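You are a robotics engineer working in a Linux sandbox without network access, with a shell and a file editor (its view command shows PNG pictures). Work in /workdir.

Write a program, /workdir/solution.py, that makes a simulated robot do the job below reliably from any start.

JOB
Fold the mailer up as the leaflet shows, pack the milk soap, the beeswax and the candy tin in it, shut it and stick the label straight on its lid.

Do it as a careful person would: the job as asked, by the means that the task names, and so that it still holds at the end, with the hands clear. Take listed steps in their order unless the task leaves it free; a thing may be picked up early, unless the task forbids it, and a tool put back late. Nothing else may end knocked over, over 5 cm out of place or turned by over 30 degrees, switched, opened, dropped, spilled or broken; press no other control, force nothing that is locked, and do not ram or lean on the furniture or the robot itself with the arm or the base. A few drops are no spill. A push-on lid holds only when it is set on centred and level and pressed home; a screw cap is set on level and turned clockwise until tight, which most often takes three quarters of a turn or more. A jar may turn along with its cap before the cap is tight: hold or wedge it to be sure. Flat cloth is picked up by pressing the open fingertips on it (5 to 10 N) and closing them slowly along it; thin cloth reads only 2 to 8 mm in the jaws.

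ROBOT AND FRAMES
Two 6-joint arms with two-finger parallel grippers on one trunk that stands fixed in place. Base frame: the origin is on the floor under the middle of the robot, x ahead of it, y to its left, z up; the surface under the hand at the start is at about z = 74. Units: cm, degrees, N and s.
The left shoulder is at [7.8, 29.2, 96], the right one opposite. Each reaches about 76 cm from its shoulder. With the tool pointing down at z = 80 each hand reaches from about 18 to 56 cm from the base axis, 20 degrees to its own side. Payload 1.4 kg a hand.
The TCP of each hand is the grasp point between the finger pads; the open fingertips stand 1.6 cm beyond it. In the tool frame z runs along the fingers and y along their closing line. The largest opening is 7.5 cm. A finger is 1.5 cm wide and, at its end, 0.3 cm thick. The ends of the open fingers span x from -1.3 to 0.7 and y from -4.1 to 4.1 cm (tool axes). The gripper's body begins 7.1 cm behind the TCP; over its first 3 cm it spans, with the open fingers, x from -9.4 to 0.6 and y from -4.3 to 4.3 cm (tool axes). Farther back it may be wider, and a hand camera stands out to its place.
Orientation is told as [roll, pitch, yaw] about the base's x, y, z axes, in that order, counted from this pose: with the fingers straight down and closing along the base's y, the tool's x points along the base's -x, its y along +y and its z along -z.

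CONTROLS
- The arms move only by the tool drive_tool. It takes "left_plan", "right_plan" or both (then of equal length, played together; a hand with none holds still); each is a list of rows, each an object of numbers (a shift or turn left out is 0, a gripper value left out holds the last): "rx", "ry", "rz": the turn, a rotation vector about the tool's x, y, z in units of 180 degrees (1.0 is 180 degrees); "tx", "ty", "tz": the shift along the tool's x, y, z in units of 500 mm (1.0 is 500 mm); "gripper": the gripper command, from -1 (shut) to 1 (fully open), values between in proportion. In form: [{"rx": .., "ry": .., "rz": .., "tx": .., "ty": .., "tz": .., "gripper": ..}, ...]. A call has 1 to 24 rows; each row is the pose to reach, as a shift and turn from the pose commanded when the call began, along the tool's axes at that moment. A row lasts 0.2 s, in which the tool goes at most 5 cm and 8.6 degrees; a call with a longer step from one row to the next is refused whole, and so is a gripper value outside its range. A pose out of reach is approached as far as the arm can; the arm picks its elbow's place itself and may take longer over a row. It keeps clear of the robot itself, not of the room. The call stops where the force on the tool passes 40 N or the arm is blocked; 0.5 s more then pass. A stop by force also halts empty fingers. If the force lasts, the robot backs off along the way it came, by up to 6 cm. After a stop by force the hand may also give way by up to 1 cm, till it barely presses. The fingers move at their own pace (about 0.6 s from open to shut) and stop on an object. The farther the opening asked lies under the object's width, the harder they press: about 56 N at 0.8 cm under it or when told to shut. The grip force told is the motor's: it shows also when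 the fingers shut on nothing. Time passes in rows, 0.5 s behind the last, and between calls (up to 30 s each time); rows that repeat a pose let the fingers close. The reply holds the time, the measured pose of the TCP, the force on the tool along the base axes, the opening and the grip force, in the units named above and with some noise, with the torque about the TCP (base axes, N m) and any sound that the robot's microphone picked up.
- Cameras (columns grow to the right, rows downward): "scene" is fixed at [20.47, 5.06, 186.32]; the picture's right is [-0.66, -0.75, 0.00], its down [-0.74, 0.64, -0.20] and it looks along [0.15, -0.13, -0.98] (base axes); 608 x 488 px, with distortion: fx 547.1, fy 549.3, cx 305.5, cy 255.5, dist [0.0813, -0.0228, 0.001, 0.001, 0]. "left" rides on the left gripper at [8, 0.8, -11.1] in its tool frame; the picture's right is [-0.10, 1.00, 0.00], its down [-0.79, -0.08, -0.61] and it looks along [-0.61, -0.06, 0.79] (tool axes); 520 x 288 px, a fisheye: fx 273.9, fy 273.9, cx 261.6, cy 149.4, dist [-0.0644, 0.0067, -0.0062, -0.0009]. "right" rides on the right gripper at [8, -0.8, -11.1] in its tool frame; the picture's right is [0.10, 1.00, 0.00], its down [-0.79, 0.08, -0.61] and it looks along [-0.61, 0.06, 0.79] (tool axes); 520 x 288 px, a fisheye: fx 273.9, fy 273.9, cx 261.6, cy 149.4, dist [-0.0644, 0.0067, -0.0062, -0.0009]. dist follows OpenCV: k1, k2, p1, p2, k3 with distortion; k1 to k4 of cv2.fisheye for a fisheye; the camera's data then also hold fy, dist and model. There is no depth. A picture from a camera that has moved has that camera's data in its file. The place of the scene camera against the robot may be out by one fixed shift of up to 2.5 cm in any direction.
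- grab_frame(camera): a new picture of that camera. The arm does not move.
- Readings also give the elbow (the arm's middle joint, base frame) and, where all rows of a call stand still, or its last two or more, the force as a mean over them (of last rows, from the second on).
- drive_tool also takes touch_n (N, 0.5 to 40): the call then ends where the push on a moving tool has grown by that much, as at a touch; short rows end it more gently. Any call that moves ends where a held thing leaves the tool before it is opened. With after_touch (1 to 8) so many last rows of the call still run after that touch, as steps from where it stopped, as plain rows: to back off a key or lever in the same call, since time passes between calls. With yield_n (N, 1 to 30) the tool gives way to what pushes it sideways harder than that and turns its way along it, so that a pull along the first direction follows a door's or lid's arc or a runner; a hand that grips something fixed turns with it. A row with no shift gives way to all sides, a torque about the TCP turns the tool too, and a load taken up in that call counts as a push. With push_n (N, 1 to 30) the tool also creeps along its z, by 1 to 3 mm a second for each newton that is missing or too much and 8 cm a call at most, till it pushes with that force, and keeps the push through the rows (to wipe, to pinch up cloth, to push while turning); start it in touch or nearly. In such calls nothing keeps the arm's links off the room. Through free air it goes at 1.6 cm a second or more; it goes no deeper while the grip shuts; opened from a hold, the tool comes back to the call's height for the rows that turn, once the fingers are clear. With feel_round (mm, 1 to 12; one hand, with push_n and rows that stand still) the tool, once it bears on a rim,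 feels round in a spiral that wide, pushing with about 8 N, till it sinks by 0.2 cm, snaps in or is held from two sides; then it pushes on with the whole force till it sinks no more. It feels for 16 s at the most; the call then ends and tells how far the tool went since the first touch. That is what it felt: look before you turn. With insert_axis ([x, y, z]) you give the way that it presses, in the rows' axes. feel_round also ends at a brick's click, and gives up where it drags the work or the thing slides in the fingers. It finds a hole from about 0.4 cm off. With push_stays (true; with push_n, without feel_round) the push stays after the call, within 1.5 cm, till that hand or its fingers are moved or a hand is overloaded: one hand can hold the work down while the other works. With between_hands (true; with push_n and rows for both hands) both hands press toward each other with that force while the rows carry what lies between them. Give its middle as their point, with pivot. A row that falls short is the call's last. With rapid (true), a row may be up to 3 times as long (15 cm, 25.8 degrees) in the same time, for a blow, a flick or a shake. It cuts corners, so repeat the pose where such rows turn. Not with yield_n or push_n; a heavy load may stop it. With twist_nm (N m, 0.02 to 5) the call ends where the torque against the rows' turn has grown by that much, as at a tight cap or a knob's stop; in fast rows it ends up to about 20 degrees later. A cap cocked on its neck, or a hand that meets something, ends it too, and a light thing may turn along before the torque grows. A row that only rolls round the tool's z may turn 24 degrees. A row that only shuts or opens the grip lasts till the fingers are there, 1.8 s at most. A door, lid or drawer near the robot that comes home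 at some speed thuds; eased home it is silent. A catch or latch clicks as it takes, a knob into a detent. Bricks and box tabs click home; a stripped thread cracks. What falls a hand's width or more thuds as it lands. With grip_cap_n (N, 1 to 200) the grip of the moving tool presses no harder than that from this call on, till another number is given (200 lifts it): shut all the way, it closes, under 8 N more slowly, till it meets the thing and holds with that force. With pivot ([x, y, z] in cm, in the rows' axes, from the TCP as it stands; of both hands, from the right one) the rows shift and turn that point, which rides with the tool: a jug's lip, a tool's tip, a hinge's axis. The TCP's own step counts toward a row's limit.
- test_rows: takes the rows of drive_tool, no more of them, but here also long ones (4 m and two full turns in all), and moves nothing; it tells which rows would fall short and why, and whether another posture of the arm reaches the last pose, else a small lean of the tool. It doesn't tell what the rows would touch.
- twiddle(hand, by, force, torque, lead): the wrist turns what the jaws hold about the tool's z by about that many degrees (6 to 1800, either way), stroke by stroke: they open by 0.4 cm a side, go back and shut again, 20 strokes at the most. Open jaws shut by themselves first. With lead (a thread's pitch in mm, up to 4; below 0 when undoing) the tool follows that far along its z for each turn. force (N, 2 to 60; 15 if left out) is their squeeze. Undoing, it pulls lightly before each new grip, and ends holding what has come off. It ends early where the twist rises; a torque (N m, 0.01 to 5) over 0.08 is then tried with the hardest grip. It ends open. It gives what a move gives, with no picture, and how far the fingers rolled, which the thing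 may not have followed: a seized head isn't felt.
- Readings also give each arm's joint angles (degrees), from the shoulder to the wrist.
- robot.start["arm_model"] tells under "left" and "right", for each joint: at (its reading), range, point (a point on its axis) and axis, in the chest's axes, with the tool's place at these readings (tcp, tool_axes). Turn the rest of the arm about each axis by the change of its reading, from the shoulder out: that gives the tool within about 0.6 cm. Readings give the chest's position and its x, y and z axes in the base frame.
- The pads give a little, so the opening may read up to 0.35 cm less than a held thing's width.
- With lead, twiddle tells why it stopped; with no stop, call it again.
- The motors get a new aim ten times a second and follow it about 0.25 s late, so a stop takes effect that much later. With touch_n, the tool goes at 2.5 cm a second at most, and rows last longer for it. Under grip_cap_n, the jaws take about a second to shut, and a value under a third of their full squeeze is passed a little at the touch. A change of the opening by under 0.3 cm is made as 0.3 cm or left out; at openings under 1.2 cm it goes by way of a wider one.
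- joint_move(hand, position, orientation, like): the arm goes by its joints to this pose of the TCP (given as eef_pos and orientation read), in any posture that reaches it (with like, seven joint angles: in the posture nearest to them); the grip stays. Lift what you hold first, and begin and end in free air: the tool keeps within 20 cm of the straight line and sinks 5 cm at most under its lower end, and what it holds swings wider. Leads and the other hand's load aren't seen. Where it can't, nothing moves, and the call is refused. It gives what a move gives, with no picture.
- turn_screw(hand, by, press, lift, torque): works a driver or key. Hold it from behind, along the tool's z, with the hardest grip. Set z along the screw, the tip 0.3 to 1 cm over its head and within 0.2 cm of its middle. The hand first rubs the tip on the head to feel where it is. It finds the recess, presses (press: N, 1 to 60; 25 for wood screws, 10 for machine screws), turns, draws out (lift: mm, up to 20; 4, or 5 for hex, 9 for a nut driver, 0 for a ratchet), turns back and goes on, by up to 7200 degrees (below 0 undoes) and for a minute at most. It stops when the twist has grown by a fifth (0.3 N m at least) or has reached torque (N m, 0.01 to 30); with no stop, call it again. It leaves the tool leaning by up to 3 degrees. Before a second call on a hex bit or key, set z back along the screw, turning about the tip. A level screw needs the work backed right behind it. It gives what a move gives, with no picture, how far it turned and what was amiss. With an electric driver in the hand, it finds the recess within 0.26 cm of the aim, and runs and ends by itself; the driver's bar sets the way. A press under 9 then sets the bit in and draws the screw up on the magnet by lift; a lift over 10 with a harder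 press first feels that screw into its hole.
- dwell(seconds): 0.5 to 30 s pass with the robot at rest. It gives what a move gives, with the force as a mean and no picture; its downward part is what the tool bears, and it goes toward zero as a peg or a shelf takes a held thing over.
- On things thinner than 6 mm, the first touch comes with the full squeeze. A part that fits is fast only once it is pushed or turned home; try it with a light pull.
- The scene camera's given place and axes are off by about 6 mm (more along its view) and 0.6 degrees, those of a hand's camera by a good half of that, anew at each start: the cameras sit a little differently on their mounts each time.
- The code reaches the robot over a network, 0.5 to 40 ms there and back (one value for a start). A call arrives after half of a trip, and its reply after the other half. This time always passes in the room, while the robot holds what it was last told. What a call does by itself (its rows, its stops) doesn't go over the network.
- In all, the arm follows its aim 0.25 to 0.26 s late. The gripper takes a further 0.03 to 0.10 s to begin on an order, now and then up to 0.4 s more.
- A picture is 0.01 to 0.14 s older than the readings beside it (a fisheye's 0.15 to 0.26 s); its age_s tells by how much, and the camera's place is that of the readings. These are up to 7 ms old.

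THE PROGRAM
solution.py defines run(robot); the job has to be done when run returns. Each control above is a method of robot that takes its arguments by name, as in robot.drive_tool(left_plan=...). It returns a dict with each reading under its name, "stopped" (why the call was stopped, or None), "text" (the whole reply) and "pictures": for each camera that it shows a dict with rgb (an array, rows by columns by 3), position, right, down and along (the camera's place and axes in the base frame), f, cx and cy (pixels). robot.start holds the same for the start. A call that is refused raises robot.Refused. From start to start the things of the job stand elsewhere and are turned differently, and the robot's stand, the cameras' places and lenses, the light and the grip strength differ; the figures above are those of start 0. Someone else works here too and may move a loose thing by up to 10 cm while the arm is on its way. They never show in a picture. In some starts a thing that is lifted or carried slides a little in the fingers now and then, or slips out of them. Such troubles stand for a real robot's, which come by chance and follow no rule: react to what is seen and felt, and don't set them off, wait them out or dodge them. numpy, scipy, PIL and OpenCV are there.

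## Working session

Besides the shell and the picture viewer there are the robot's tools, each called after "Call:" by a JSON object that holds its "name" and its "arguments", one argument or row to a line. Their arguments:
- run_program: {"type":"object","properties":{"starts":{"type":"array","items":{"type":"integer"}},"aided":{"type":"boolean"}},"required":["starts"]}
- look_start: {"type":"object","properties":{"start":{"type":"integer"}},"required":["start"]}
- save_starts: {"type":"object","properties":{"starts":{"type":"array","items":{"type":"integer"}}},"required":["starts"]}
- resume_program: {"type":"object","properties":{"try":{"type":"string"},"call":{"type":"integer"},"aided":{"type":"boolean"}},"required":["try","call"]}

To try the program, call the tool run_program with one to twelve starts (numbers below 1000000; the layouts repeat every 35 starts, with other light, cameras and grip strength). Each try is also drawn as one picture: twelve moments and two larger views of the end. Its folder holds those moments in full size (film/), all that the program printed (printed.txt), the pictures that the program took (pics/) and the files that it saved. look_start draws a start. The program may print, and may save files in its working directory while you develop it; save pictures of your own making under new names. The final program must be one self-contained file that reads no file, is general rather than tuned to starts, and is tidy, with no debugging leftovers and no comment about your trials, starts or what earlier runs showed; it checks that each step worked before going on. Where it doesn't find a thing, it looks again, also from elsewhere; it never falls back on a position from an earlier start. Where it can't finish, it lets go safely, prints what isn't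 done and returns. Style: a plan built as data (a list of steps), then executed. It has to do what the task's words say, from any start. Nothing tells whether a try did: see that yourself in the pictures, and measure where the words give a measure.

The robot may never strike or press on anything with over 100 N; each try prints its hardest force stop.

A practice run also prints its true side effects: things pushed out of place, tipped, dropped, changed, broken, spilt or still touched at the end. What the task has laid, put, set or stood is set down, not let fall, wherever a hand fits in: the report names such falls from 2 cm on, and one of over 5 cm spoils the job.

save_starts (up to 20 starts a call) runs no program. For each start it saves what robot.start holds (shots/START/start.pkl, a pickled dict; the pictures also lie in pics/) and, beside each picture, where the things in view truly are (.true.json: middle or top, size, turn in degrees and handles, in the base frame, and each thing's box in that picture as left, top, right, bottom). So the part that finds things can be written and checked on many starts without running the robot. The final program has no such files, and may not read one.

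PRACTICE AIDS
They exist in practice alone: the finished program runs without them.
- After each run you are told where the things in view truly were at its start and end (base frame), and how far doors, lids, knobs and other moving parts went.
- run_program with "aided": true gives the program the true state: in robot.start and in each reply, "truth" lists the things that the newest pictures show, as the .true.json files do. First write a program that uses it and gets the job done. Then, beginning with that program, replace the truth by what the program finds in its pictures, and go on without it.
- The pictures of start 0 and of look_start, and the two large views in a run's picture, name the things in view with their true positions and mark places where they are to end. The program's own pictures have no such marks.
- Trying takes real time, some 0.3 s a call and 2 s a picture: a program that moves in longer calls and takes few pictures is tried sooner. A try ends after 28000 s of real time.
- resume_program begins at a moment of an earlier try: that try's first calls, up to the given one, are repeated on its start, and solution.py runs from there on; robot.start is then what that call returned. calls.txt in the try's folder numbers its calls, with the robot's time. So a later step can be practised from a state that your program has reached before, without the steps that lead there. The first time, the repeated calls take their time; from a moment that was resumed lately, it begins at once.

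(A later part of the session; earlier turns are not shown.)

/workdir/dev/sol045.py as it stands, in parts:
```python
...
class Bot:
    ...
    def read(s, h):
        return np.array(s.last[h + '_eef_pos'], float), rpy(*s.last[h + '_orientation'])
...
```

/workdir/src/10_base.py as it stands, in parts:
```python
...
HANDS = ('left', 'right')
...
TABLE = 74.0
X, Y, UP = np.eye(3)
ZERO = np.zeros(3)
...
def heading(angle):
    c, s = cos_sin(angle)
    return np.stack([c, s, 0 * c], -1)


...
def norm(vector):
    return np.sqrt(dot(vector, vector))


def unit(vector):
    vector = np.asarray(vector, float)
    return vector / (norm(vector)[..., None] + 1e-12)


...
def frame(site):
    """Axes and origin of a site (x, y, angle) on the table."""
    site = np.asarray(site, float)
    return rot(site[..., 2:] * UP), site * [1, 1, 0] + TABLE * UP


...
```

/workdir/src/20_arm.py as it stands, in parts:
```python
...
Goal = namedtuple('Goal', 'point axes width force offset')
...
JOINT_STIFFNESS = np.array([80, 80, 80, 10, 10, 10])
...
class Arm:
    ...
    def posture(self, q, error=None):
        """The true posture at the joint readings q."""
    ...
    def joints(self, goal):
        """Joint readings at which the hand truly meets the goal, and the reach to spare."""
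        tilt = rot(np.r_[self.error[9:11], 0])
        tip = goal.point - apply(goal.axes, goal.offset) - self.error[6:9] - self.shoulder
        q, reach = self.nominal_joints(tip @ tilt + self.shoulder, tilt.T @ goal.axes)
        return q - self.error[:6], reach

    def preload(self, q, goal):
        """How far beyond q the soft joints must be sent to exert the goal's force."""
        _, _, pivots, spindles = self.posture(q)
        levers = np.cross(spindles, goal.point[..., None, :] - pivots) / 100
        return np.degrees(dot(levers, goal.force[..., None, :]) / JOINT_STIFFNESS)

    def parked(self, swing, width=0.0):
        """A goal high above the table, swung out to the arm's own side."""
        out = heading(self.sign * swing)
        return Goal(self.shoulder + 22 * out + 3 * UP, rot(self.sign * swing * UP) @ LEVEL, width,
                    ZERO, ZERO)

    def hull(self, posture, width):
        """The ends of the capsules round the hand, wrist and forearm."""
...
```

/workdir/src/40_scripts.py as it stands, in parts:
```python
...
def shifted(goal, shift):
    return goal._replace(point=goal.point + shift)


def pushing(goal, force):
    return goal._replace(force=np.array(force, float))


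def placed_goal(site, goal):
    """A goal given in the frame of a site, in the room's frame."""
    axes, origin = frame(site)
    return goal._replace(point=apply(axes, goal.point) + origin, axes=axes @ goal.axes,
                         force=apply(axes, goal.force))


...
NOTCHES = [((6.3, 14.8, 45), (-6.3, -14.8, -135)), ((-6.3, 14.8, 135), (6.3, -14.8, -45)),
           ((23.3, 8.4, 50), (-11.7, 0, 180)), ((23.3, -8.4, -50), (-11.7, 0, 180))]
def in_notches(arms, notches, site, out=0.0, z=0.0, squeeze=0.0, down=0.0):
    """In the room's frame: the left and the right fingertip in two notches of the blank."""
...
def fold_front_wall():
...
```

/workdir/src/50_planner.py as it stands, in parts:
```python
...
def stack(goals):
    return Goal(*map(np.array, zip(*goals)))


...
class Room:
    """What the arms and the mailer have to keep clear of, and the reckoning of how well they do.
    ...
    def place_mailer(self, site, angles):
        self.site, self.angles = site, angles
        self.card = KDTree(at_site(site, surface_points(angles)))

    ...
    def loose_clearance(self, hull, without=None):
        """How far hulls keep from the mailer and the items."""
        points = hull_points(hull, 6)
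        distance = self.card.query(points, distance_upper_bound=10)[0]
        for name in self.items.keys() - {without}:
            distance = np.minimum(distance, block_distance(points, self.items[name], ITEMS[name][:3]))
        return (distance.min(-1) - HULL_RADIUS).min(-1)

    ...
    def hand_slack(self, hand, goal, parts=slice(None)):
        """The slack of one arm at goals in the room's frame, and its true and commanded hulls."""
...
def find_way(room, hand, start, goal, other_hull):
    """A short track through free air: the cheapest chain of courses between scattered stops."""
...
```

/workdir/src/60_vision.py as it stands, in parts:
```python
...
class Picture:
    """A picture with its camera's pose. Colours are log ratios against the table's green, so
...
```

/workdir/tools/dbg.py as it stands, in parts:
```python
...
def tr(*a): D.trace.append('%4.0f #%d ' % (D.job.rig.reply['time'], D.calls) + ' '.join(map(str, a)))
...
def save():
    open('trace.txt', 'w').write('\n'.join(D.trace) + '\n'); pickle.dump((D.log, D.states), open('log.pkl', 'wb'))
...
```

```bash
cd /workdir; grep -n "#41[6-9] \|#42[0-9] " runs/046_start8/trace.txt | cut -c1-220 | sed 's/  */ /g'; sed -n 418,428p runs/046_start8/calls.txt | cut -c1-200; grep -n "Lw" runs/046_start8/trace.txt | sed 's/  */ /g' | awk '{ for(i=1;i<=NF;i++) if($i=="Lw") w=$(i+1); if (w!=l) print; l=w }' | cut -c1-140
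```

```text
383: 829 #416 l [-9.7 10.4 3.3] err[-0.1 0. 0.1] F[1 2 1] w0.0 | M[43.7 4. 0. ] t0 back 89 front 90 Lbe 93 Lfe -4 Rbe 90 Rfe 90 Ri 90 Ro 90 Rt 89 
384: 834 #417 l [-3.4 5.4 3.3] err[-0.4 0.7 -0.3] F[ 4 5 -1] w0.0 | M[43.8 3.6 -1. ] t0 back 89 front 90 Lbe 93 Lfe 163 Rbe 90 Rfe 90 Ri 90 Ro 90 Rt 89 
385: 836 #418 l [ 0.3 12.5 3.3] err[ 0. 0.1 -0. ] F[-3 -1 1] w0.0 | M[43.8 3.6 -1. ] t0 back 89 front 90 Lbe 93 Lfe 91 Rbe 90 Rfe 90 Ri 90 Ro 90 Rt 89 
386: 839 #419 travel l [21.6 45.6 99. ] | M[43.8 3.6 -1. ] t0 back 88 front 90 Lbe 93 Lfe 91 Rbe 90 Rfe 90 Ri 90 Ro 90 Rt 89
387: 839 #420 LOOK [44. 3.6 -0.9] back 87 front 83 Lbe -7 Lfe 85 | d [ 0.2 -0. 0.1] M[43.8 3.6 -1. ] t0 back 88 front 90 Lbe 93 Lfe 91 Rbe 90 Rfe 90 Ri 90 Ro 90 Rt 89
388: 839 #420 TROUBLE the left back ear stands at only -7 degrees | M[43.8 3.6 -1. ] t0 back 88 front 90 Lbe 93 Lfe 91 Rbe 90 Rfe 90 Ri 90 Ro 90 Rt 89
389: 842 #423 r [-5.7 -3.7 3.8] err[-0.1 0.1 -0.3] F[0 0 1] w1.43 | M[43.8 3.6 -1. ] t0 back 88 front 90 Lbe 93 Lfe 91 Rbe 90 Rfe 90 Ri 90 Ro 90 Rt 89 
390: 843 #424 r [-5.7 -6.5 10.1] err[ 0.1 -0.1 -0.2] F[ 1 1 -1] w1.43 | M[43.8 3.6 -1. ] t0 back 88 front 90 Lbe 93 Lfe 91 Rbe 90 Rfe 90 Ri 90 Ro 90 Rt 89 
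391: 849 #425 travel r [ 21.6 -45.6 99. ] | M[43.8 3.6 -1. ] t0 back 88 front 90 Lbe 93 Lfe 91 Lw 26 Rbe 90 Rfe 90 Ri 90 Ro 90 Rt 89
392: 851 #427 travel l [ 7.9 51.9 99. ] | M[43.8 3.6 -1. ] t0 back 88 front 90 Lbe 93 Lfe 91 Lw 26 Rbe 90 Rfe 90 Ri 90 Ro 90 Rt 89
393: 851 #428 LOOK [44.1 3.6 -0.8] back 87 front 83 Lbe -7 Lfe 85 | d [ 0.3 -0. 0.2] M[43.8 3.6 -1. ] t0 back 88 front 90 Lbe 93 Lfe 91 Lw 26 Rbe 90 Rfe 90 Ri 90 Ro 90 Rt 89
394: 851 #428 SEEN milk soap scene [57. 59.4 33. ] d [-0.5 -0.5 4. ]
395: 851 #428 SEEN beeswax scene [45.5 59.2 32. ] d [ 0. -0.5 -5. ]
396: 851 #428 SEEN candy tin scene [33.1 57.3 -4. ] d [ 0.1 -0.2 -83. ]
397: 851 #428 STEP 15 fold the left ears in
398: 853 #429 travel l [21.6 45.6 99. ] | M[43.8 3.6 -1. ] t0 back 88 front 90 Lbe 93 Lfe 91 Lw 26 Rbe 90 Rfe 90 Ri 90 Ro 90 Rt 89
418 835.7 s drive_tool
419 838.7 s drive_tool
420 838.7 s grab_frame
421 838.9 s grab_frame
422 839.6 s joint_move
423 841.9 s drive_tool
424 843.4 s drive_tool
425 848.8 s drive_tool
426 849.5 s joint_move
427 851.2 s drive_tool
428 851.2 s grab_frame
391: 849 #425 travel r [ 21.6 -45.6 99. ] | M[43.8 3.6 -1. ] t0 back 88 front 90 Lbe 93 Lfe 91 Lw 26 Rbe 90 Rfe 90 Ri 90 Ro 90 Rt 89
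406: 876 #440 l [3.4 5.4 3.3] err[0.5 0.9 0.2] F[-3 3 -1] w0.0 | M[44.3 3.4 -3. ] t0 back 84 front 90 Lbe 132 Lfe 93 Lw 61 Rbe 90 Rfe 90 Ri 
424: 906 #456 travel l [21.6 45.6 99. ] | M[44.1 3.4 -2. ] t0 back 88 front 90 Lbe 93 Lfe 96 Lw 32 Rbe 90 Rfe 90 Ri 90 Ro 90 Rt 89
432: 929 #467 l [3.4 5.4 3.3] err[ 0.5 0.7 -0. ] F[-3 3 -3] w0.0 | M[44.2 3.3 -3. ] t0 back 84 front 90 Lbe 138 Lfe 96 Lw 67 Rbe 90 Rfe 90 R
450: 959 #483 travel l [21.6 45.6 99. ] | M[44.1 3.4 -2. ] t0 back 88 front 90 Lbe 93 Lfe 98 Lw 36 Rbe 90 Rfe 90 Ri 90 Ro 90 Rt 89
458: 982 #494 l [3.4 5.4 3.3] err[ 0.3 0.7 -0.1] F[-3 4 -1] w0.0 | M[44.1 3.3 -3. ] t0 back 84 front 90 Lbe 140 Lfe 98 Lw 70 Rbe 90 Rfe 90 R
483:1029 #519 l [ 9.7 10.4 3.3] err[-0.2 -0.2 0.1] F[-5 0 1] w0.0 | M[44.2 3.3 -2. ] t0 back 88 front 90 Lbe 93 Lfe 99 Lw 36 Rbe 90 Rfe 90 R
484:1035 #521 l [3.4 5.4 3.3] err[0.1 0.6 0.1] F[-3 3 -2] w0.0 | M[44.2 3.3 -3. ] t0 back 84 front 90 Lbe 139 Lfe 99 Lw 73 Rbe 90 Rfe 90 Ri 
```

```bash
cd /workdir; for s in 0 1 5 6; do echo == $s; grep "TROUBLE\|SITE\|LOOK" runs/046_start$s/trace.txt | sed 's/  */ /g' | cut -c1-210 | head -9; done; echo == 2;  grep "TROUBLE\|SITE" runs/046_start2/trace.txt | sed 's/  */ /g' | cut -c1-200 | head -6; echo == 3; grep "TROUBLE\|SITE\|LOOK" runs/046_start3/trace.txt | sed 's/  */ /g' | cut -c1-150 | head -14
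```

```text
== 0
 39 #21 LOOK [33.6 0.1 12.6] | d [ 0.6 0.1 -0.4] M[33. 0. 13.] t0 
 68 #37 LOOK [33.6 0.1 12.6] | d [ 0.6 0.1 -0.4] M[33. 0. 13.] t0 
 68 #37 SITE [40. 6. 90.] 1.0
 95 #50 LOOK [33.6 0.1 12.7] | d [ 0.6 0.1 -0.3] M[33. 0. 13.] t0 
 121 #63 LOOK [33.6 0.1 12.7] | d [ 0.6 0.1 -0.3] M[33. 0. 13.] t0 
 171 #88 LOOK [33.6 0.1 12.7] | d [ 0.6 0.1 -0.3] M[33. 0. 13.] t0 
 210 #103 TROUBLE right hand out of reach, approached as far as the arm can: row 15 (row 15: the arm would meet the other arm; short by 2.5 cm and 5.0 degrees) | M[33. 0. 13.] t0 
 224 #112 LOOK [33.6 0.1 12.7] | d [ 0.6 0.1 -0.3] M[33. 0. 13.] t0 
 250 #124 SITE [40. 6. 90.] 1.0
== 1
 34 #19 LOOK [25. -2.1 14. ] | d [-0.2 -0. -0. ] M[25.2 -2.1 14. ] t0 
 56 #33 LOOK [25. -2.1 13.9] | d [-0.2 -0. -0.1] M[25.2 -2.1 14. ] t0 
 56 #33 SITE [36. 14. 90.] 1.0
 83 #46 LOOK [25. -2.1 14. ] | d [-0.2 -0. -0. ] M[25.2 -2.1 14. ] t0 
 109 #59 LOOK [25. -2.1 14. ] | d [-0.2 -0. -0. ] M[25.2 -2.1 14. ] t0 
 133 #72 LOOK [25. -2.1 14. ] | d [-0.2 -0. -0. ] M[25.2 -2.1 14. ] t0 
 143 #77 TROUBLE right hand out of reach, approached as far as the arm can: row 5 (row 5: the arm would meet the robot's body; short by 1.3 cm and 1.0 degrees) | M[25.2 -2.1 14. ] t0 
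 158 #88 LOOK [25. -2.1 14. ] | d [-0.2 -0. -0. ] M[25.2 -2.1 14. ] t0 
 158 #88 SITE [36. 14. 90.] 1.0
== 5
 33 #19 LOOK [ 31. 1.3 -18.3] | d [-1.5 0.6 -0.3] M[ 32.5 0.7 -18. ] t0 
 57 #33 LOOK [ 31. 1.3 -18.3] | d [-1.5 0.6 -0.3] M[ 32.5 0.7 -18. ] t0 
 57 #33 SITE [36. 14. 90.] 1.0
 80 #46 LOOK [ 31. 1.3 -18.3] | d [-1.5 0.6 -0.3] M[ 32.5 0.7 -18. ] t0 
 103 #59 LOOK [ 31. 1.3 -18.3] | d [-1.5 0.6 -0.3] M[ 32.5 0.7 -18. ] t0 
 126 #72 LOOK [ 31. 1.3 -18.3] | d [-1.5 0.6 -0.3] M[ 32.5 0.7 -18. ] t0 
 135 #74 TROUBLE right hand out of reach, approached as far as the arm can: row 15 (row 15: the arm would meet the robot's body; short by 0.6 cm and 1.0 degrees) | M[ 32.5 0.7 -18. ] t0 
 151 #85 LOOK [ 31. 1.3 -18.3] | d [-1.5 0.6 -0.3] M[ 32.5 0.7 -18. ] t0 
 151 #85 SITE [36. 14. 90.] 1.0
== 6
 39 #21 LOOK [ 35.9 11.4 -12.3] | d [-0.2 -0.3 0.7] M[ 36.1 11.7 -13. ] t0 
 70 #37 LOOK [ 35.9 11.4 -12.3] | d [-0.2 -0.3 0.7] M[ 36.1 11.7 -13. ] t0 
 70 #37 SITE [38. 10. 90.] 1.0
 95 #50 LOOK [ 35.9 11.4 -12.3] | d [-0.2 -0.3 0.7] M[ 36.1 11.7 -13. ] t0 
 116 #63 LOOK [ 35.9 11.4 -12.3] | d [-0.2 -0.3 0.7] M[ 36.1 11.7 -13. ] t0 
 140 #76 LOOK [ 35.9 11.4 -12.3] | d [-0.2 -0.3 0.7] M[ 36.1 11.7 -13. ] t0 
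 153 #79 TROUBLE right hand out of reach, approached as far as the arm can: row 15 (row 15: the arm would meet the other arm; short by 2.8 cm and 4.0 degrees) | M[ 36.1 11.7 -13. ] t0 
 171 #90 LOOK [ 35.9 11.4 -12.3] | d [-0.2 -0.3 0.7] M[ 36.1 11.7 -13. ] t0 
 171 #90 SITE [38. 10. 90.] 1.0
== 2
 71 #37 SITE [44. 8. 90.] 1.0
 142 #70 TROUBLE stopped in row 7 (right hand): the arm was blocked (hand on something outside); the commanded pose is now the measured one | M[34.8 7.6 50. ] t0 
 158 #81 SITE [40. 6. 90.] 1.0
 386 #187 SITE [40. 10. 12.] 1.0
 435 #206 TROUBLE the right front ear stands at only 0 degrees | M[39.3 11.1 12. ] t0 back 66 front 90 Lbe -11 Lfe -12 Rbe 83 Rfe 95
 572 #271 TROUBLE the right outer stands at only 53 degrees | M[39.4 11.5 14. ] t0 back 85 front 90 Lbe -11 Lfe -12 Rbe 87 Rfe 89 Ri 57 Ro 51 Rt 54
== 3
 40 #21 LOOK [ 45.2 4.5 -27.1] | d [ 0.2 -0.2 -0.1] M[ 45. 4.7 -27. ] t0 
 69 #37 LOOK [ 45.2 4.5 -27.1] | d [ 0.2 -0.2 -0.1] M[ 45. 4.7 -27. ] t0 
 69 #37 SITE [42. 12. 96.] 0.7
 98 #50 LOOK [ 45.2 4.5 -27.1] | d [ 0.2 -0.2 -0.1] M[ 45. 4.7 -27. ] t0 
 125 #63 LOOK [ 45.2 4.5 -27.1] | d [ 0.2 -0.2 -0.1] M[ 45. 4.7 -27. ] t0 
 147 #76 LOOK [ 45.2 4.5 -27.1] | d [ 0.2 -0.2 -0.1] M[ 45. 4.7 -27. ] t0 
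 172 #87 LOOK [46.4 9.1 9.4] | d [ 0.3 -0.2 -0.6] M[46.1 9.3 10. ] t0 
 172 #87 SITE [42. 12. 96.] 0.7
 203 #99 LOOK [ 54.2 5. 135.7] | d [ 8.2 -2.3 111.7] M[46. 7.3 24. ] t0 
 203 #99 SITE [42. 12. 96.] 0.7
 214 #102 TROUBLE the mailer has moved | M[46. 7.3 24. ] t0 
 230 #113 LOOK [ 54.5 5.6 135. ] | d [ 8.5 -1.7 111. ] M[46. 7.3 24. ] t0 
 230 #113 SITE [42. 12. 96.] 0.7
 260 #124 LOOK [ 45.5 7.6 115.3] | d [ 7.2 -4.5 110.3] M[38.3 12.1 5. ] t0 
```

```bash
cd /workdir; cat >> tools/lib.py <<'E'
def load(run):
    log,states=pickle.load(open(f'/workdir/runs/{run}/log.pkl','rb')); return log,{k:pickle.loads(v) for k,v in states.items()}
def room_of(S):
    r=Room(); vars(r).update(S['room'])
    if r.site is not None: r.place_mailer(r.site,r.angles)
    for h,a in r.arms.items(): a.error,a.seat,a.seat_axes=S['arms'][h]
    return r
def picture_of(run,e,pose=None):
    from PIL import Image
    n,cam,d=e['pic']; d=dict(d,rgb=np.array(Image.open(f'/workdir/runs/{run}/pics/{n:03d}_{cam}.png').convert('RGB')))
    return Picture(d,*(pose or e.get('pose') or e['state']['rig']['scene_pose']))
def ghull(r,h,g): a=r.arms[h]; return a.hull(a.posture(a.joints(g)[0]),g.width)
E
cat > /tmp/t.py <<'E'
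exec(open('/workdir/tools/lib.py').read())
def show(r,h,a,b,other):
    t=time.time(); tr=stack(find_way(r,h,a,b,other)); sl,hull,_=r.hand_slack(h,tr); print(len(sl),'rows',time.time()-t)
    ax,o=frame(r.site)
    for k in range(0,len(sl),2): print((tr.point[k]-o)@ax, r.arms[h].joints(Goal(*[p[k] for p in tr]))[0].round(), 'slack %.1f loose %.1f'%(sl[k],r.loose_clearance(hull[k])))
log,S=load('046_start9'); s=S[7,212]; r=room_of(s)
a=Goal(*s['aimed']['left']); b=placed_goal(r.site,fold_front_wall()[0].goal); show(r,'left',a,b,ghull(r,'right',r.arms['right'].parked(45)))
log,S=load('046_start8'); e=[e for e in log if e['pic'][0]==420][0]; s=e['state']; r=room_of(s)
g=pushing(Goal(*s['aimed']['right']),ZERO)._replace(width=1.4); g=shifted(g,UP-6*g.axes[:,2]); show(r,'right',g,r.arms['right'].parked(45,1.4),ghull(r,'left',r.arms['left'].parked(45)))
E
OMP_NUM_THREADS=1 python3 /tmp/t.py
```

```text
15 rows 1.3492212295532227
[33.11  8.48 24.47] [-41.   1.  99.  79.  91.   3.] slack 2.7 loose 23.4
[29.82  4.86 23.42] [-30.   0. 101.  73.  93.   7.] slack 4.6 loose 22.5
[25.16  1.46 22.17] [-17.   1. 103.  67.  94.  13.] slack 6.6 loose 23.0
[18.92 -1.2  20.72] [ -4.   2. 105.  61.  96.  20.] slack 8.7 loose 9.2
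[11.69 -2.28 19.27] [  9.   3. 107.  54.  98.  27.] slack 11.0 loose 2.1
[ 3.92 -1.49 17.83] [ 23.   5. 109.  47.  99.  34.] slack 13.2 loose 2.4
[-1.03  0.09 14.4 ] [ 31.   8. 114.  38. 101.  40.] slack 10.0 loose 4.2
[-3.  1.  9.] [ 35.  14. 120.  27. 102.  44.] slack 4.6 loose 5.5
12 rows 0.0235598087310791
[ -3.89 -11.6   11.34] [ 28.  22. 103.  36.  67. -47.] slack 12.9 loose 5.1
[ -2.54 -21.65  13.82] [ 15.  17. 105.  43.  71. -39.] slack 13.1 loose 9.3
[ -3.87 -30.92  16.31] [  1.  11. 105.  51.  75. -31.] slack 12.0 loose 81.1
[ -7.42 -38.75  18.79] [-13.   7. 105.  59.  79. -23.] slack 9.3 loose 90.1
[-12.55 -44.68  21.27] [-27.   2. 104.  67.  82. -15.] slack 6.6 loose 96.6
[-18.56 -48.45  23.76] [-41.  -1. 102.  75.  86.  -6.] slack 3.9 loose 97.4
```

```bash
cd /workdir; python3 - <<'E'
from PIL import Image
ims=[Image.open(f'runs/046_start8/pics/{n}_scene.png').crop((220,140,400,320)).resize((500,500),Image.LANCZOS) for n in ('399','420','428')]
W=Image.new('RGB',(1500,500)); [W.paste(i,(500*k,0)) for k,i in enumerate(ims)]; W.save('dev/v.jpg',quality=90)
E
python3 - <<'E'
import pickle
log,states=pickle.load(open('/workdir/runs/046_start8/log.pkl','rb'))
print([(e['pic'][0],e['ang'].get('left wing')) for e in log if 380<e['pic'][0]<460])
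E
```

```text
[(383, 0.1), (386, 0.1), (393, 0.1), (395, 0.1), (399, 0.1), (406, 0.1), (420, -0.4), (428, 25.8), (428, 25.8), (428, 25.8), (428, 25.8), (433, 25.8), (447, 60.7), (455, 60.7), (455, 60.7), (455, 60.7), (455, 60.7)]Traceback (most recent call last):
  File "<stdin>", line 2, in <module>
    fp = builtins.open(filename, "rb")
FileNotFoundError: [Errno 2] No such file or directory: 'runs/046_start8/pics/399_scene.png'
```

View /workdir/dev/v.jpg

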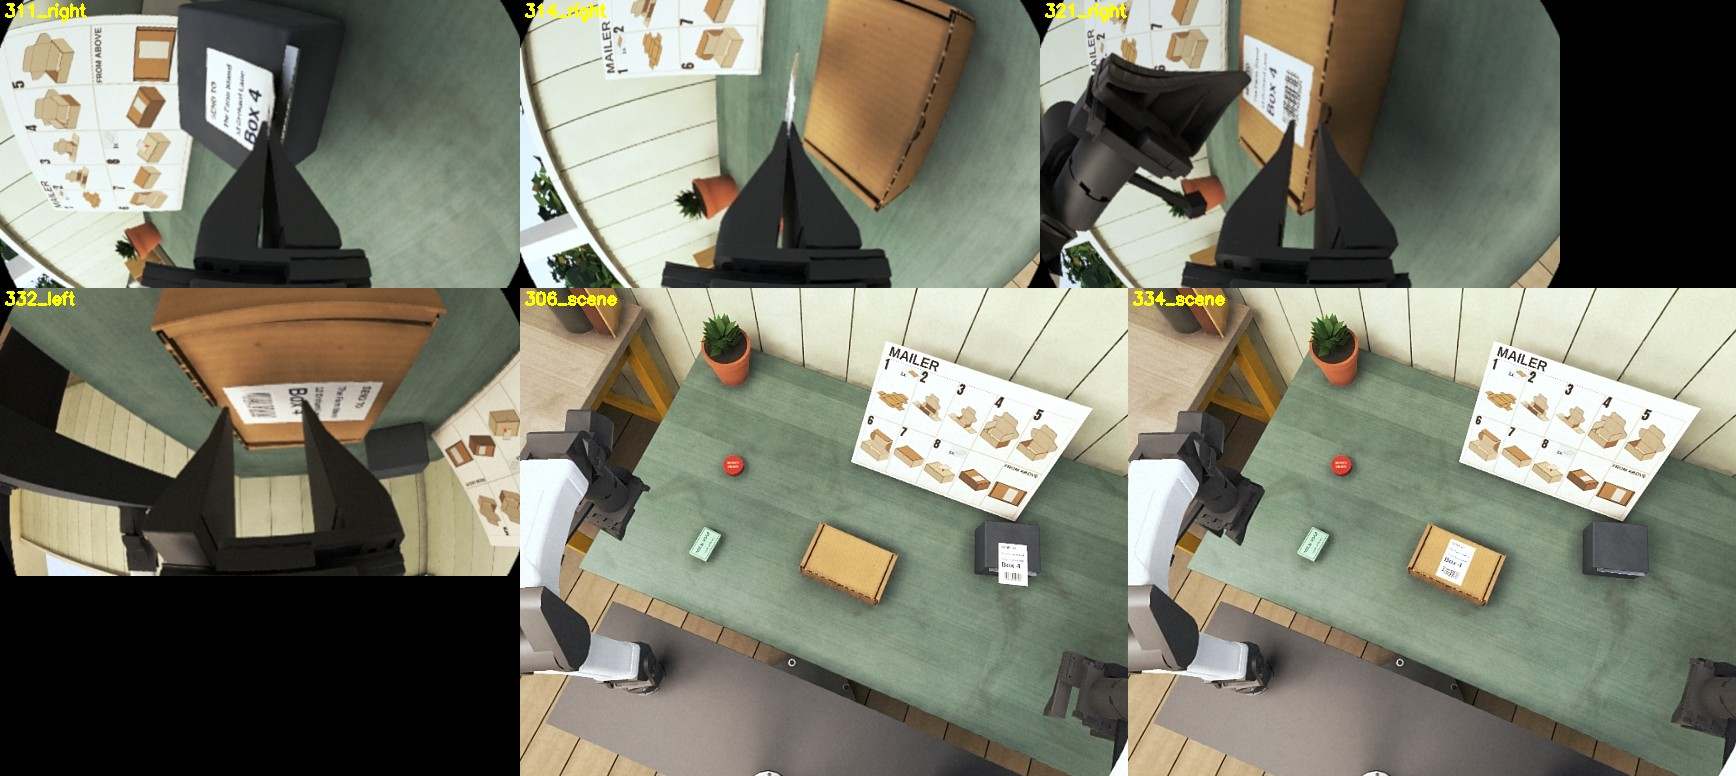

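```bash
cd /workdir; for s in 8 4 10; do ls runs/046_start$s/pics | grep png | sed 's/.png//' | tr '\n' ' '; echo; done; ls runs/046_start8/film; grep -c grab_frame runs/046_start8/calls.txt; tail -3 runs/046_start8/printed.txt | cut -c1-200
```

```text
000_left 000_right 000_scene 006_scene 010_left 014_left 019_left 023_left 027_left 030_left 034_scene 040_right 043_right 047_right 051_right 053_scene 057_left 070_scene 075_left 080_left 081_scene 090_scene 095_left 100_left 101_scene 110_scene 114_left 119_left 120_scene 129_scene 133_left 138_left 139_scene 147_scene 151_left 155_left 167_scene 170_left 181_scene 184_scene 194_scene 197_scene 205_scene 208_left 211_left 214_left 218_left 221_left 223_scene 226_right 229_right 232_right 235_right 238_right 241_scene 244_scene 262_scene 264_scene 277_scene 286_scene 290_scene 305_scene 307_scene 312_scene 325_scene 326_scene 333_scene 337_scene 352_scene 358_scene 368_scene 381_scene 391_scene 395_scene 413_scene 418_scene 421_scene 428_scene 430_scene 434_scene 441_scene 455_scene 456_scene 463_scene 468_scene 482_scene 483_scene 490_scene 495_scene 509_scene 510_scene 517_scene 522_scene 536_scene 537_scene 544_scene 549_scene 563_scene 564_scene 
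000_left 000_right 000_scene 006_scene 011_left 015_left 018_left 022_left 026_scene 032_right 035_right 039_right 044_right 047_scene 051_left 064_scene 068_left 081_scene 084_left 089_scene 098_scene 102_scene 111_scene 114_scene 123_scene 126_scene 135_scene 138_scene 147_scene 150_scene 158_scene 159_scene 163_scene 166_left 171_scene 179_scene 182_scene 190_scene 193_scene 201_scene 204_scene 212_scene 215_left 218_left 221_left 224_left 228_left 230_scene 233_right 236_right 239_right 242_right 246_right 248_scene 250_scene 269_scene 271_scene 284_scene 293_scene 297_scene 312_scene 314_scene 319_scene 331_scene 337_scene 347_scene 348_scene 355_scene 358_left 362_scene 375_scene 376_scene 383_scene 386_left 390_scene 403_scene 404_scene 411_scene 414_left 418_scene 431_scene 432_scene 439_scene 442_left 446_scene 459_scene 474_scene 475_scene 482_scene 485_left 489_scene 507_scene 508_scene 515_scene 518_left 521_left 524_left 528_scene 546_scene 547_scene 554_scene 557_left 561_scene 579_scene 580_scene 587_scene 590_left 594_scene 612_scene 613_scene 
000_left 000_right 000_scene 006_scene 011_left 015_left 018_left 022_left 025_scene 031_right 034_right 038_right 041_right 045_scene 049_left 054_scene 063_scene 067_left 079_scene 084_left 096_scene 1000_scene 1003_left 1013_scene 1016_left 1025_scene 1028_left 1038_scene 1041_left 1051_scene 1054_left 1064_scene 1067_left 106_scene 1076_scene 1079_scene 1087_scene 1090_left 109_left 1100_scene 1103_left 1112_scene 1115_left 1125_scene 1128_left 1138_scene 1141_left 1150_scene 1153_left 1163_scene 1166_scene 1174_scene 1175_scene 1179_scene 1182_left 1192_scene 1195_left 1204_scene 1207_left 1216_scene 1219_left 121_scene 1228_scene 1231_left 1240_scene 1243_left 124_left 1253_scene 1256_scene 1264_scene 1267_left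 1276_scene 1279_left 1288_scene 1291_left 1301_scene 1304_left 1313_scene 1316_left 1326_scene 1329_left 1339_scene 1342_scene 1350_scene 1353_left 135_scene 1363_scene 1366_left 1376_scene 1379_left 1389_scene 138_left 1392_left 1401_scene 1404_left 1414_scene 1417_left 1426_scene 1429_scene 1437_scene 1440_left 1450_scene 1453_left 1462_scene 1465_left 1475_scene 1478_left 1488_scene 1491_left 149_scene 1500_scene 1503_left 1513_scene 1516_scene 1524_scene 1527_left 152_left 1537_scene 1540_left 1549_scene 1552_left 1562_scene 1565_left 1575_scene 1578_left 1588_scene 1591_left 1601_scene 1604_scene 1612_scene 1615_left 1625_scene 1628_left 1638_scene 163_scene 1641_left 1651_scene 1654_left 1664_scene 1667_left 166_left 1677_scene 1680_left 1690_scene 1693_scene 1701_scene 1702_scene 177_scene 180_left 191_scene 194_scene 204_scene 207_left 218_scene 221_left 231_scene 234_left 245_scene 248_left 258_scene 261_left 271_scene 274_left 284_scene 287_scene 295_scene 298_left 307_scene 310_left 320_scene 323_left 333_scene 336_left 346_scene 349_left 358_scene 361_left 371_scene 374_scene 382_scene 385_left 395_scene 398_left 408_scene 411_left 420_scene 423_left 433_scene 436_left 446_scene 449_left 459_scene 462_scene 470_scene 473_left 483_scene 486_left 496_scene 499_left 508_scene 511_left 521_scene 524_left 534_scene 537_left 547_scene 550_scene 558_scene 561_left 571_scene 574_left 583_scene 586_left 595_scene 598_left 608_scene 611_left 621_scene 624_left 633_scene 636_scene 644_scene 645_scene 649_scene 652_left 661_scene 664_left 674_scene 677_left 687_scene 690_left 700_scene 703_left 713_scene 716_left 725_scene 728_scene 736_scene 739_left 749_scene 752_left 762_scene 765_left 775_scene 778_left 787_scene 790_left 799_scene 802_left 812_scene 815_scene 823_scene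 826_left 836_scene 839_left 849_scene 852_left 862_scene 865_left 875_scene 878_left 887_scene 890_left 900_scene 903_scene 911_scene 914_left 924_scene 927_left 937_scene 940_left 950_scene 953_left 963_scene 966_left 976_scene 979_left 989_scene 992_scene 
00_0s.png
01_135s.png
02_275s.png
03_463s.png
04_583s.png
05_720s.png
06_781s.png
07_851s.png
08_904s.png
09_998s.png
10_1020s.png
11_1062s.png
96
1051 #528 TROUBLE the left back ear stands at only -2 degrees | M[44.2  3.3 -2. ] t0 back 88 front 90 Lbe 93 Lfe 100 Lw 73 Rbe 90 Rfe 90 Ri 90 Ro 90 Rt 89
Not done: fold the left ears in; stand the back wall upright; lift the left wall; roll the left wall over the ears; click the left wall home; place the box for closing; pack the milk soap; pack the be
1062 #534 END M[44.2  3.3 -2. ] t0 back 88 front 90 Lbe 93 Lfe 100 Lw 73 Rbe 90 Rfe 90 Ri 90 Ro 90 Rt 89 milk soap inM [11.3 57.   1. ] yaw 31 tilt 0 beeswax inM [-0.7 56.4  0.8] yaw 39 tilt 0 candy t
```

```bash
cd /workdir; cat >> tools/lib.py <<'E'
def pic_path(run,call):
    calls=[int(l.split()[0]) for l in open(f'/workdir/runs/{run}/calls.txt') if 'grab_frame' in l]
    files=sorted((f for f in glob.glob(f'/workdir/runs/{run}/pics/*.png') if '/000_' not in f),key=lambda f:int(os.path.basename(f).split('_')[0]))
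    return files[calls.index(call)-len(calls)]
def picture_of(run,e,pose=None):
    from PIL import Image
    n,cam,d=e['pic']; d=dict(d,rgb=np.array(Image.open(pic_path(run,n)).convert('RGB')))
    return Picture(d,*(pose or e.get('pose') or e['state']['rig']['scene_pose']))
E
cat > /tmp/t.py <<'E'
exec(open('/workdir/tools/lib.py').read())
from PIL import Image
ims=[Image.open(pic_path('046_start8',n)).crop((210,140,390,320)).resize((460,460),Image.LANCZOS) for n in (399,420,428)]
W=Image.new('RGB',(1380,460)); [W.paste(i,(460*k,0)) for k,i in enumerate(ims)]; W.save('dev/v.jpg',quality=90)
E
python3 /tmp/t.py
```

```text
(no output)
```

View /workdir/dev/v.jpg

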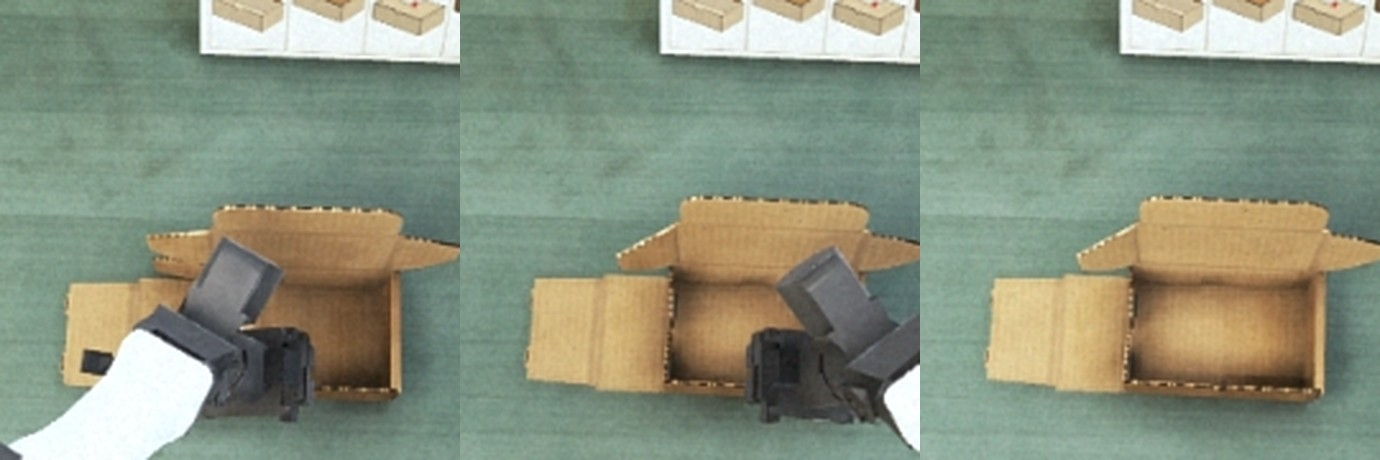

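```bash
cd /workdir; for s in 2 3 4 7 8 9 11 10; do echo "== $s"; awk '/STEP 3/{exit} /STEP 2/{f=1} f' runs/046_start$s/trace.txt | grep -E " l \[.* r \[|TROUBLE|SITE" | sed 's/  */ /g; s/\[ /[/g; s/ w0.0//g; s/ t0//' | awk '/TROUBLE|SITE/{print substr($0,1,110); next} {n++; k=(n-1)%5; if(k==1||k==2) print}' | head -11 | cut -c1-170; done
```

```text
== 2
 71 #37 SITE [44. 8. 90.] 1.0
 135 #68 l [6.3 14.8 0. ] err[0.5 -0.2 -0. ] F[1 1 3] r [-6.3 -14.8 0. ] err[-0.8 -0.3 -0.2] F[-1 -2 4] | M[38.2 9.4 0. ] 
 142 #70 l [-11.2 12.9 0.3] err[0. 0. 0.] F[-1 0 0] r [1.3 -17.9 0.2] err[0. 0. 0.] F[-1 -2 5] | M[34.8 7.6 50. ] 
 142 #70 TROUBLE stopped in row 7 (right hand): the arm was blocked (hand on something outside); the commanded
 158 #81 SITE [40. 6. 90.] 1.0
 177 #88 l [15.3 18.6 2. ] err[0. 0.2 -0. ] F[0 1 -1] r [-8.2 -11.3 2. ] err[-0.1 0.1 -0. ] F[0 1 -1] | M[40. 7.3 78. ] 
 178 #89 l [15.3 18.6 6. ] err[0. 0.2 0. ] F[-1 0 -2] r [-8.2 -11.3 6. ] err[-0.1 -0.1 0. ] F[0 0 -1] | M[40. 7.3 78. ] 
== 3
 69 #37 SITE [42. 12. 96.] 0.7
 158 #81 l [-6.3 14.8 0. ] err[-0.7 0. -0. ] F[-1 5 4] r [6.3 -14.8 0. ] err[0. 0.1 -0.2] F[0 -5 2] | M[45.2 5.1 -27. ] 
 163 #82 l [-18.6 11.9 0. ] err[3.2 0.4 -0.1] F[2 2 1] r [11.8 1.5 0. ] err[-1.1 -0.3 0.5] F[0 -5 6] | M[45.9 9.3 9. ] 
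 172 #87 SITE [42. 12. 96.] 0.7
 187 #92 l [23.3 8.4 0. ] err[0.7 0.7 0.6] F[8 1 3] r [-11.7 0. 0. ] err[0.8 -0. 0.2] F[-2 -2 5] | M[46.6 9.4 10. ] 
 194 #94 l [-10.9 27.4 0. ] err[1.9 -1.4 -0.1] F[2 0 2] r [-4.6 -8.1 0. ] err[-1.5 1.6 0.3] F[-2 0 4] | M[45.4 7.9 23. ] 
 203 #99 SITE [42. 12. 96.] 0.7
 214 #102 TROUBLE the mailer has moved | M[46. 7.3 24. ] 
 230 #113 SITE [42. 12. 96.] 0.7
 245 #118 l [23.3 -8.4 0. ] err[-0. -0.6 -0. ] F[2 -4 5] r [-11.7 -0. 0. ] err[-0.4 -0.2 0.4] F[-2 -1 3] | M[46. 7.3 24. ] 
 250 #119 l [26.2 -16.9 0. ] err[-1.3 4.2 0. ] F[-1 2 3] r [4.3 11.7 0. ] err[0.9 -2.3 0.5] F[-1 -3 0] | M[38.5 12.7 6. ] 
== 4
 70 #37 SITE [38. 2. 90.] 1.0
 140 #72 l [23.3 -8.4 0. ] err[0.2 -0.8 -0. ] F[7 0 5] r [-11.7 -0. 0. ] err[0.5 -0.3 -0.2] F[-3 1 4] | M[38.5 -10.6 122. ] 
 144 #73 l [26.9 -24.1 0. ] err[0.5 3. 0. ] F[2 3 4] r [1.5 1.4 0. ] err[-1. 0.2 -0.1] F[-4 1 0] | M[35.6 0. 97. ] 
 152 #78 SITE [38. 2. 90.] 1.0
 163 #83 l [23.3 -8.4 0. ] err[-0.2 -0.9 0. ] F[2 -1 4] r [-11.7 -0. 0. ] err[0.6 -0.1 -0.2] F[-2 2 4] | M[35.5 0.3 97. ] 
 165 #84 l [23.4 -12.4 0. ] err[-0.2 3. 0. ] F[3 5 5] r [-10.4 0.1 0. ] err[-0.3 -0.2 -0.2] F[-5 2 2] | M[35.5 0.7 97. ] 
 173 #89 SITE [38. 2. 90.] 1.0
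 185 #94 l [23.3 -8.4 0. ] err[-0.2 -1.1 0.1] F[3 -5 1] r [-11.7 -0. 0. ] err[0.1 0.1 -0.2] F[-4 2 3] | M[35.5 0.7 97. ] 
 186 #95 l [22.7 -12.4 0. ] err[-0. 3.1 0.1] F[1 4 4] r [-11. 0.3 0. ] err[-0.3 -0.2 -0.2] F[-3 0 4] | M[35.5 0.7 97. ] 
 194 #100 SITE [38. 2. 90.] 1.0
 206 #105 l [23.3 -8.4 0. ] err[-0.2 -0.9 0.1] F[2 -4 2] r [-11.7 -0. 0. ] err[0.3 0.1 -0.2] F[-4 3 4] | M[35.5 0.7 97. ] 
== 7
 90 #48 SITE [38. 2. 90.] 1.0
 126 #66 l [6.3 14.8 0. ] err[0.8 0.8 0.2] F[4 3 6] r [-6.3 -14.8 0. ] err[-0.9 -0.4 0.2] F[-3 -3 6] | M[32.6 -16.4 16. ] 
 134 #68 l [-1.7 26.9 0. ] err[1.1 -1. 0.1] F[1 0 3] r [23.4 6.7 0. ] err[-1. -1.5 1.1] F[-4 -5 10] | M[39. 0.5 85. ] 
== 8
 81 #42 SITE [40. 6. 90.] 1.0
 124 #63 TROUBLE the beeswax has moved | M[43. 5.4 -11. ] 
 143 #76 SITE [40. 6. 90.] 1.0
 154 #80 TROUBLE the beeswax has moved | M[43. 5.4 -11. ] 
 173 #93 SITE [40. 6. 90.] 1.0
 184 #97 TROUBLE the beeswax has moved | M[43. 5.4 -11. ] 
 203 #110 SITE [40. 6. 90.] 1.0
 214 #114 TROUBLE the beeswax has moved | M[43. 5.4 -11. ] 
 233 #127 SITE [40. 6. 90.] 1.0
 293 #159 l [6.3 14.8 0. ] err[0.8 0. 0.1] F[3 3 2] r [-6.3 -14.8 0. ] err[-0.4 -0.1 -0. ] F[-4 -4 2] | M[43. 5.4 -11. ] 
 301 #161 l [-18.9 3.6 0. ] err[2.7 -0.9 0.3] F[-2 2 1] r [12.5 -3.5 0. ] err[-8.2 -9. -0.2] F[-9 -14 27] | M[40.6 7.5 39. ] 
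== 9
 98 #48 SITE [38. 14. 90.] 1.0
 193 #94 l [23.3 -8.4 0. ] err[-0. -0.2 -0.1] F[4 -3 4] r [-11.7 -0. 0. ] err[0.3 -0.3 -0.1] F[-2 2 3] | M[39.9 -8.5 142. ] 
 202 #96 l [23.3 -40.8 0. ] err[1.9 4. -0.2] F[4 2 4] r [8.8 -7.8 0. ] err[0.1 -2.7 0.4] F[0 -1 2] | M[36.5 6.9 122. ] 
 211 #101 SITE [38. 14. 90.] 1.0
 223 #106 l [23.3 -8.4 0. ] err[-0.7 -0.5 -0.1] F[2 -2 2] r [-11.7 -0. 0. ] err[0.6 -0.1 -0.1] F[-4 5 3] | M[35.9 6.3 121. ] 
 227 #107 l [21.6 -25.5 0. ] err[-0.1 3. -0.3] F[1 2 3] r [-3.7 0.2 0. ] err[-0.6 0.8 -0. ] F[-2 2 7] | M[35.6 13.2 97. ] 
 236 #112 SITE [38. 14. 90.] 1.0
 250 #117 l [23.3 -8.4 0. ] err[-0.6 -0.7 -0.2] F[1 -4 2] r [-11.7 0. 0. ] err[-0.2 0. -0.1] F[-6 2 6] | M[35.7 13.2 97. ] 
 251 #118 l [23.2 -14. 0. ] err[-1.2 3.9 -0.2] F[1 5 3] r [-10.3 -0.8 0. ] err[-1.3 0.7 -0.1] F[-5 1 5] | M[35.6 13. 97. ] 
 260 #123 SITE [38. 14. 90.] 1.0
 273 #128 l [23.3 -8.4 0. ] err[-0.7 -0.4 -0.2] F[2 -3 -2] r [-11.7 0. 0. ] err[-0.8 0.2 -0.1] F[-6 3 6] | M[35.6 13. 97. ] 
== 11
 73 #37 SITE [40. 6. 90.] 1.0
 108 #55 l [23.3 8.4 0. ] err[-0.3 0.8 -0. ] F[3 4 3] r [-11.7 -0. 0. ] err[0.6 0.2 -0.2] F[-4 0 3] | M[38.5 0.1 65. ] 
 111 #56 l [23.9 18.9 0. ] err[0.1 -3. 0. ] F[1 -3 2] r [-4.3 -3.6 0. ] err[-1.7 0.9 -0.2] F[-4 -2 3] | M[40.3 4.3 81. ] 
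== 10
 70 #36 SITE [38. 14. 90.] 1.0
 86 #42 TROUBLE the left hand is 0.0 cm open | M[38.7 4.4 25. ] 
 95 #51 SITE [38. 14. 90.] 1.0
 152 #77 TROUBLE left hand out of reach, approached as far as the arm can: row 2 (row 2: the arm would meet th
 162 #87 SITE [38. 14. 90.] 1.0
 292 #170 l [23.3 8.4 0. ] err[0.6 0.9 0.6] F[3 3 6] r [-11.7 0. 0. ] err[-0.6 0.2 0. ] F[-6 -2 2] | M[38.7 4.4 25. ] 
 298 #172 l [5.7 34. 0. ] err[3.4 -2.2 0.3] F[5 -1 2] r [-2. -1.1 0. ] err[-4.9 0.2 0. ] F[-5 -1 7] | M[38.4 10.8 61. ] 
 307 #177 SITE [38. 14. 90.] 1.0
 435 #259 l [23.3 8.4 0. ] err[-0. 0.4 1.9] F[2 3 12] r [-11.7 -0. 0. ] err[-1.7 0.4 0. ] F[-3 -3 4] | M[40.9 11.1 64. ] 
 438 #260 l [18.8 21.5 0. ] err[2.4 -6.3 2. ] F[2 -4 14] r [-9.6 -0.6 0. ] err[-3.7 1.1 0. ] F[-5 -1 8] | M[40.9 10.9 64. ] 
 447 #265 SITE [38. 14. 90.] 1.0
```

```bash
cd /workdir; cat > tools/drag.py <<'E'
exec(open('/workdir/tools/lib.py').read())
def jac(arm,q,off):
    P=arm.posture(q); p=P.tip+P.axes@off; return p,np.cross(P.spindles,p-P.pivots).T*np.pi/180   # cm per degree
KD=JOINT_STIFFNESS*100*(np.pi/180)**2
def simulate(arm,goals,mu=.63,dz=0.):
    G=stack(goals); q0=arm.joints(G)[0]; sent=q0+arm.preload(q0,G._replace(force=G.force*[1,1,1]))
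    F=np.array([0,0,3.]); q=q0[0]; at=G.point[0].copy(); out=[]
    for k,s in enumerate(sent):
        for it in range(25):
            p,J=jac(arm,q,G.offset[k]); C=J/KD@J.T; free=p+J@(s-q)
            F=np.linalg.solve(C,np.r_[at[:2],TABLE+dz]-free)
            if F[2]<0 or norm(F[:2])>mu*F[2]:
                best=None
                for a in np.arange(0,360,2.):
                    d=np.r_[-mu*heading(a)[:2],1]; N=(TABLE+dz-free[2])/(C@d)[2]
                    if N<0: continue
                    m=(free+C@d*N-at)[:2]; c=unit(m)@heading(a)[:2]
                    if best is None or c>best[0]: best=c,d*N
                if free[2]>TABLE+dz and (best is None or best[0]<.98): F=np.zeros(3)
                elif best and best[0]>.98: F=best[1]
            q=q+.5*(s+J.T@F/KD-q)
        at=jac(arm,q,G.offset[k])[0]; out.append((F[2],norm((at-G.point[k])[:2]),at[2]-TABLE-dz))
    return np.array(out)
if __name__=='__main__':
    for run,a,b in (('046_start8',(43,5.4,-11),(40,6,90)),('046_start2',(38.2,9.4,0),(44,8,90)),('046_start7',(32.6,-16.4,16),(38,2,90))):
        log,S=load(run); r=room_of([v for k,v in S.items() if k[0]==2][-1])
        for h in HANDS:
            gs=[in_notches(r.arms,NOTCHES[0],s,0,0,0,3)[h] for s in np.linspace(a,b,24)]
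            gs=[g._replace(offset=np.array([.7,0,0])) if 0 else g for g in gs]
            o=simulate(r.arms[h],gs,dz=.3); print(run,h,'N',o[::3,0].round(),'lag',o[::3,1].round(1))
E
OMP_NUM_THREADS=1 python3 tools/drag.py
```

```text
046_start8 left N [4. 3. 3. 3. 4. 4. 5. 5.] lag [0.  1.6 2.1 2.3 2.4 2.3 2.1 1.8]
046_start8 right N [ 5.  5.  5.  6.  8. 12. 19. 27.] lag [ 0.   1.8  2.2  3.   4.4  6.2  8.6 11.8]
046_start2 left N [4. 3. 4. 4. 4. 4. 5. 5.] lag [0.  2.2 2.4 2.5 2.4 2.2 1.9 1.6]
046_start2 right N [ 5.  5.  5.  7.  9. 11.  9.  8.] lag [0.  1.9 2.3 3.3 4.3 3.6 1.7 1.3]
046_start7 left N [4. 3. 3. 4. 4. 4. 4. 4.] lag [0.  2.1 2.3 2.4 2.5 2.6 2.6 2.6]
046_start7 right N [6. 5. 5. 5. 5. 6. 8. 8.] lag [0.  2.6 2.8 2.8 2.6 3.  3.5 3.1]
```

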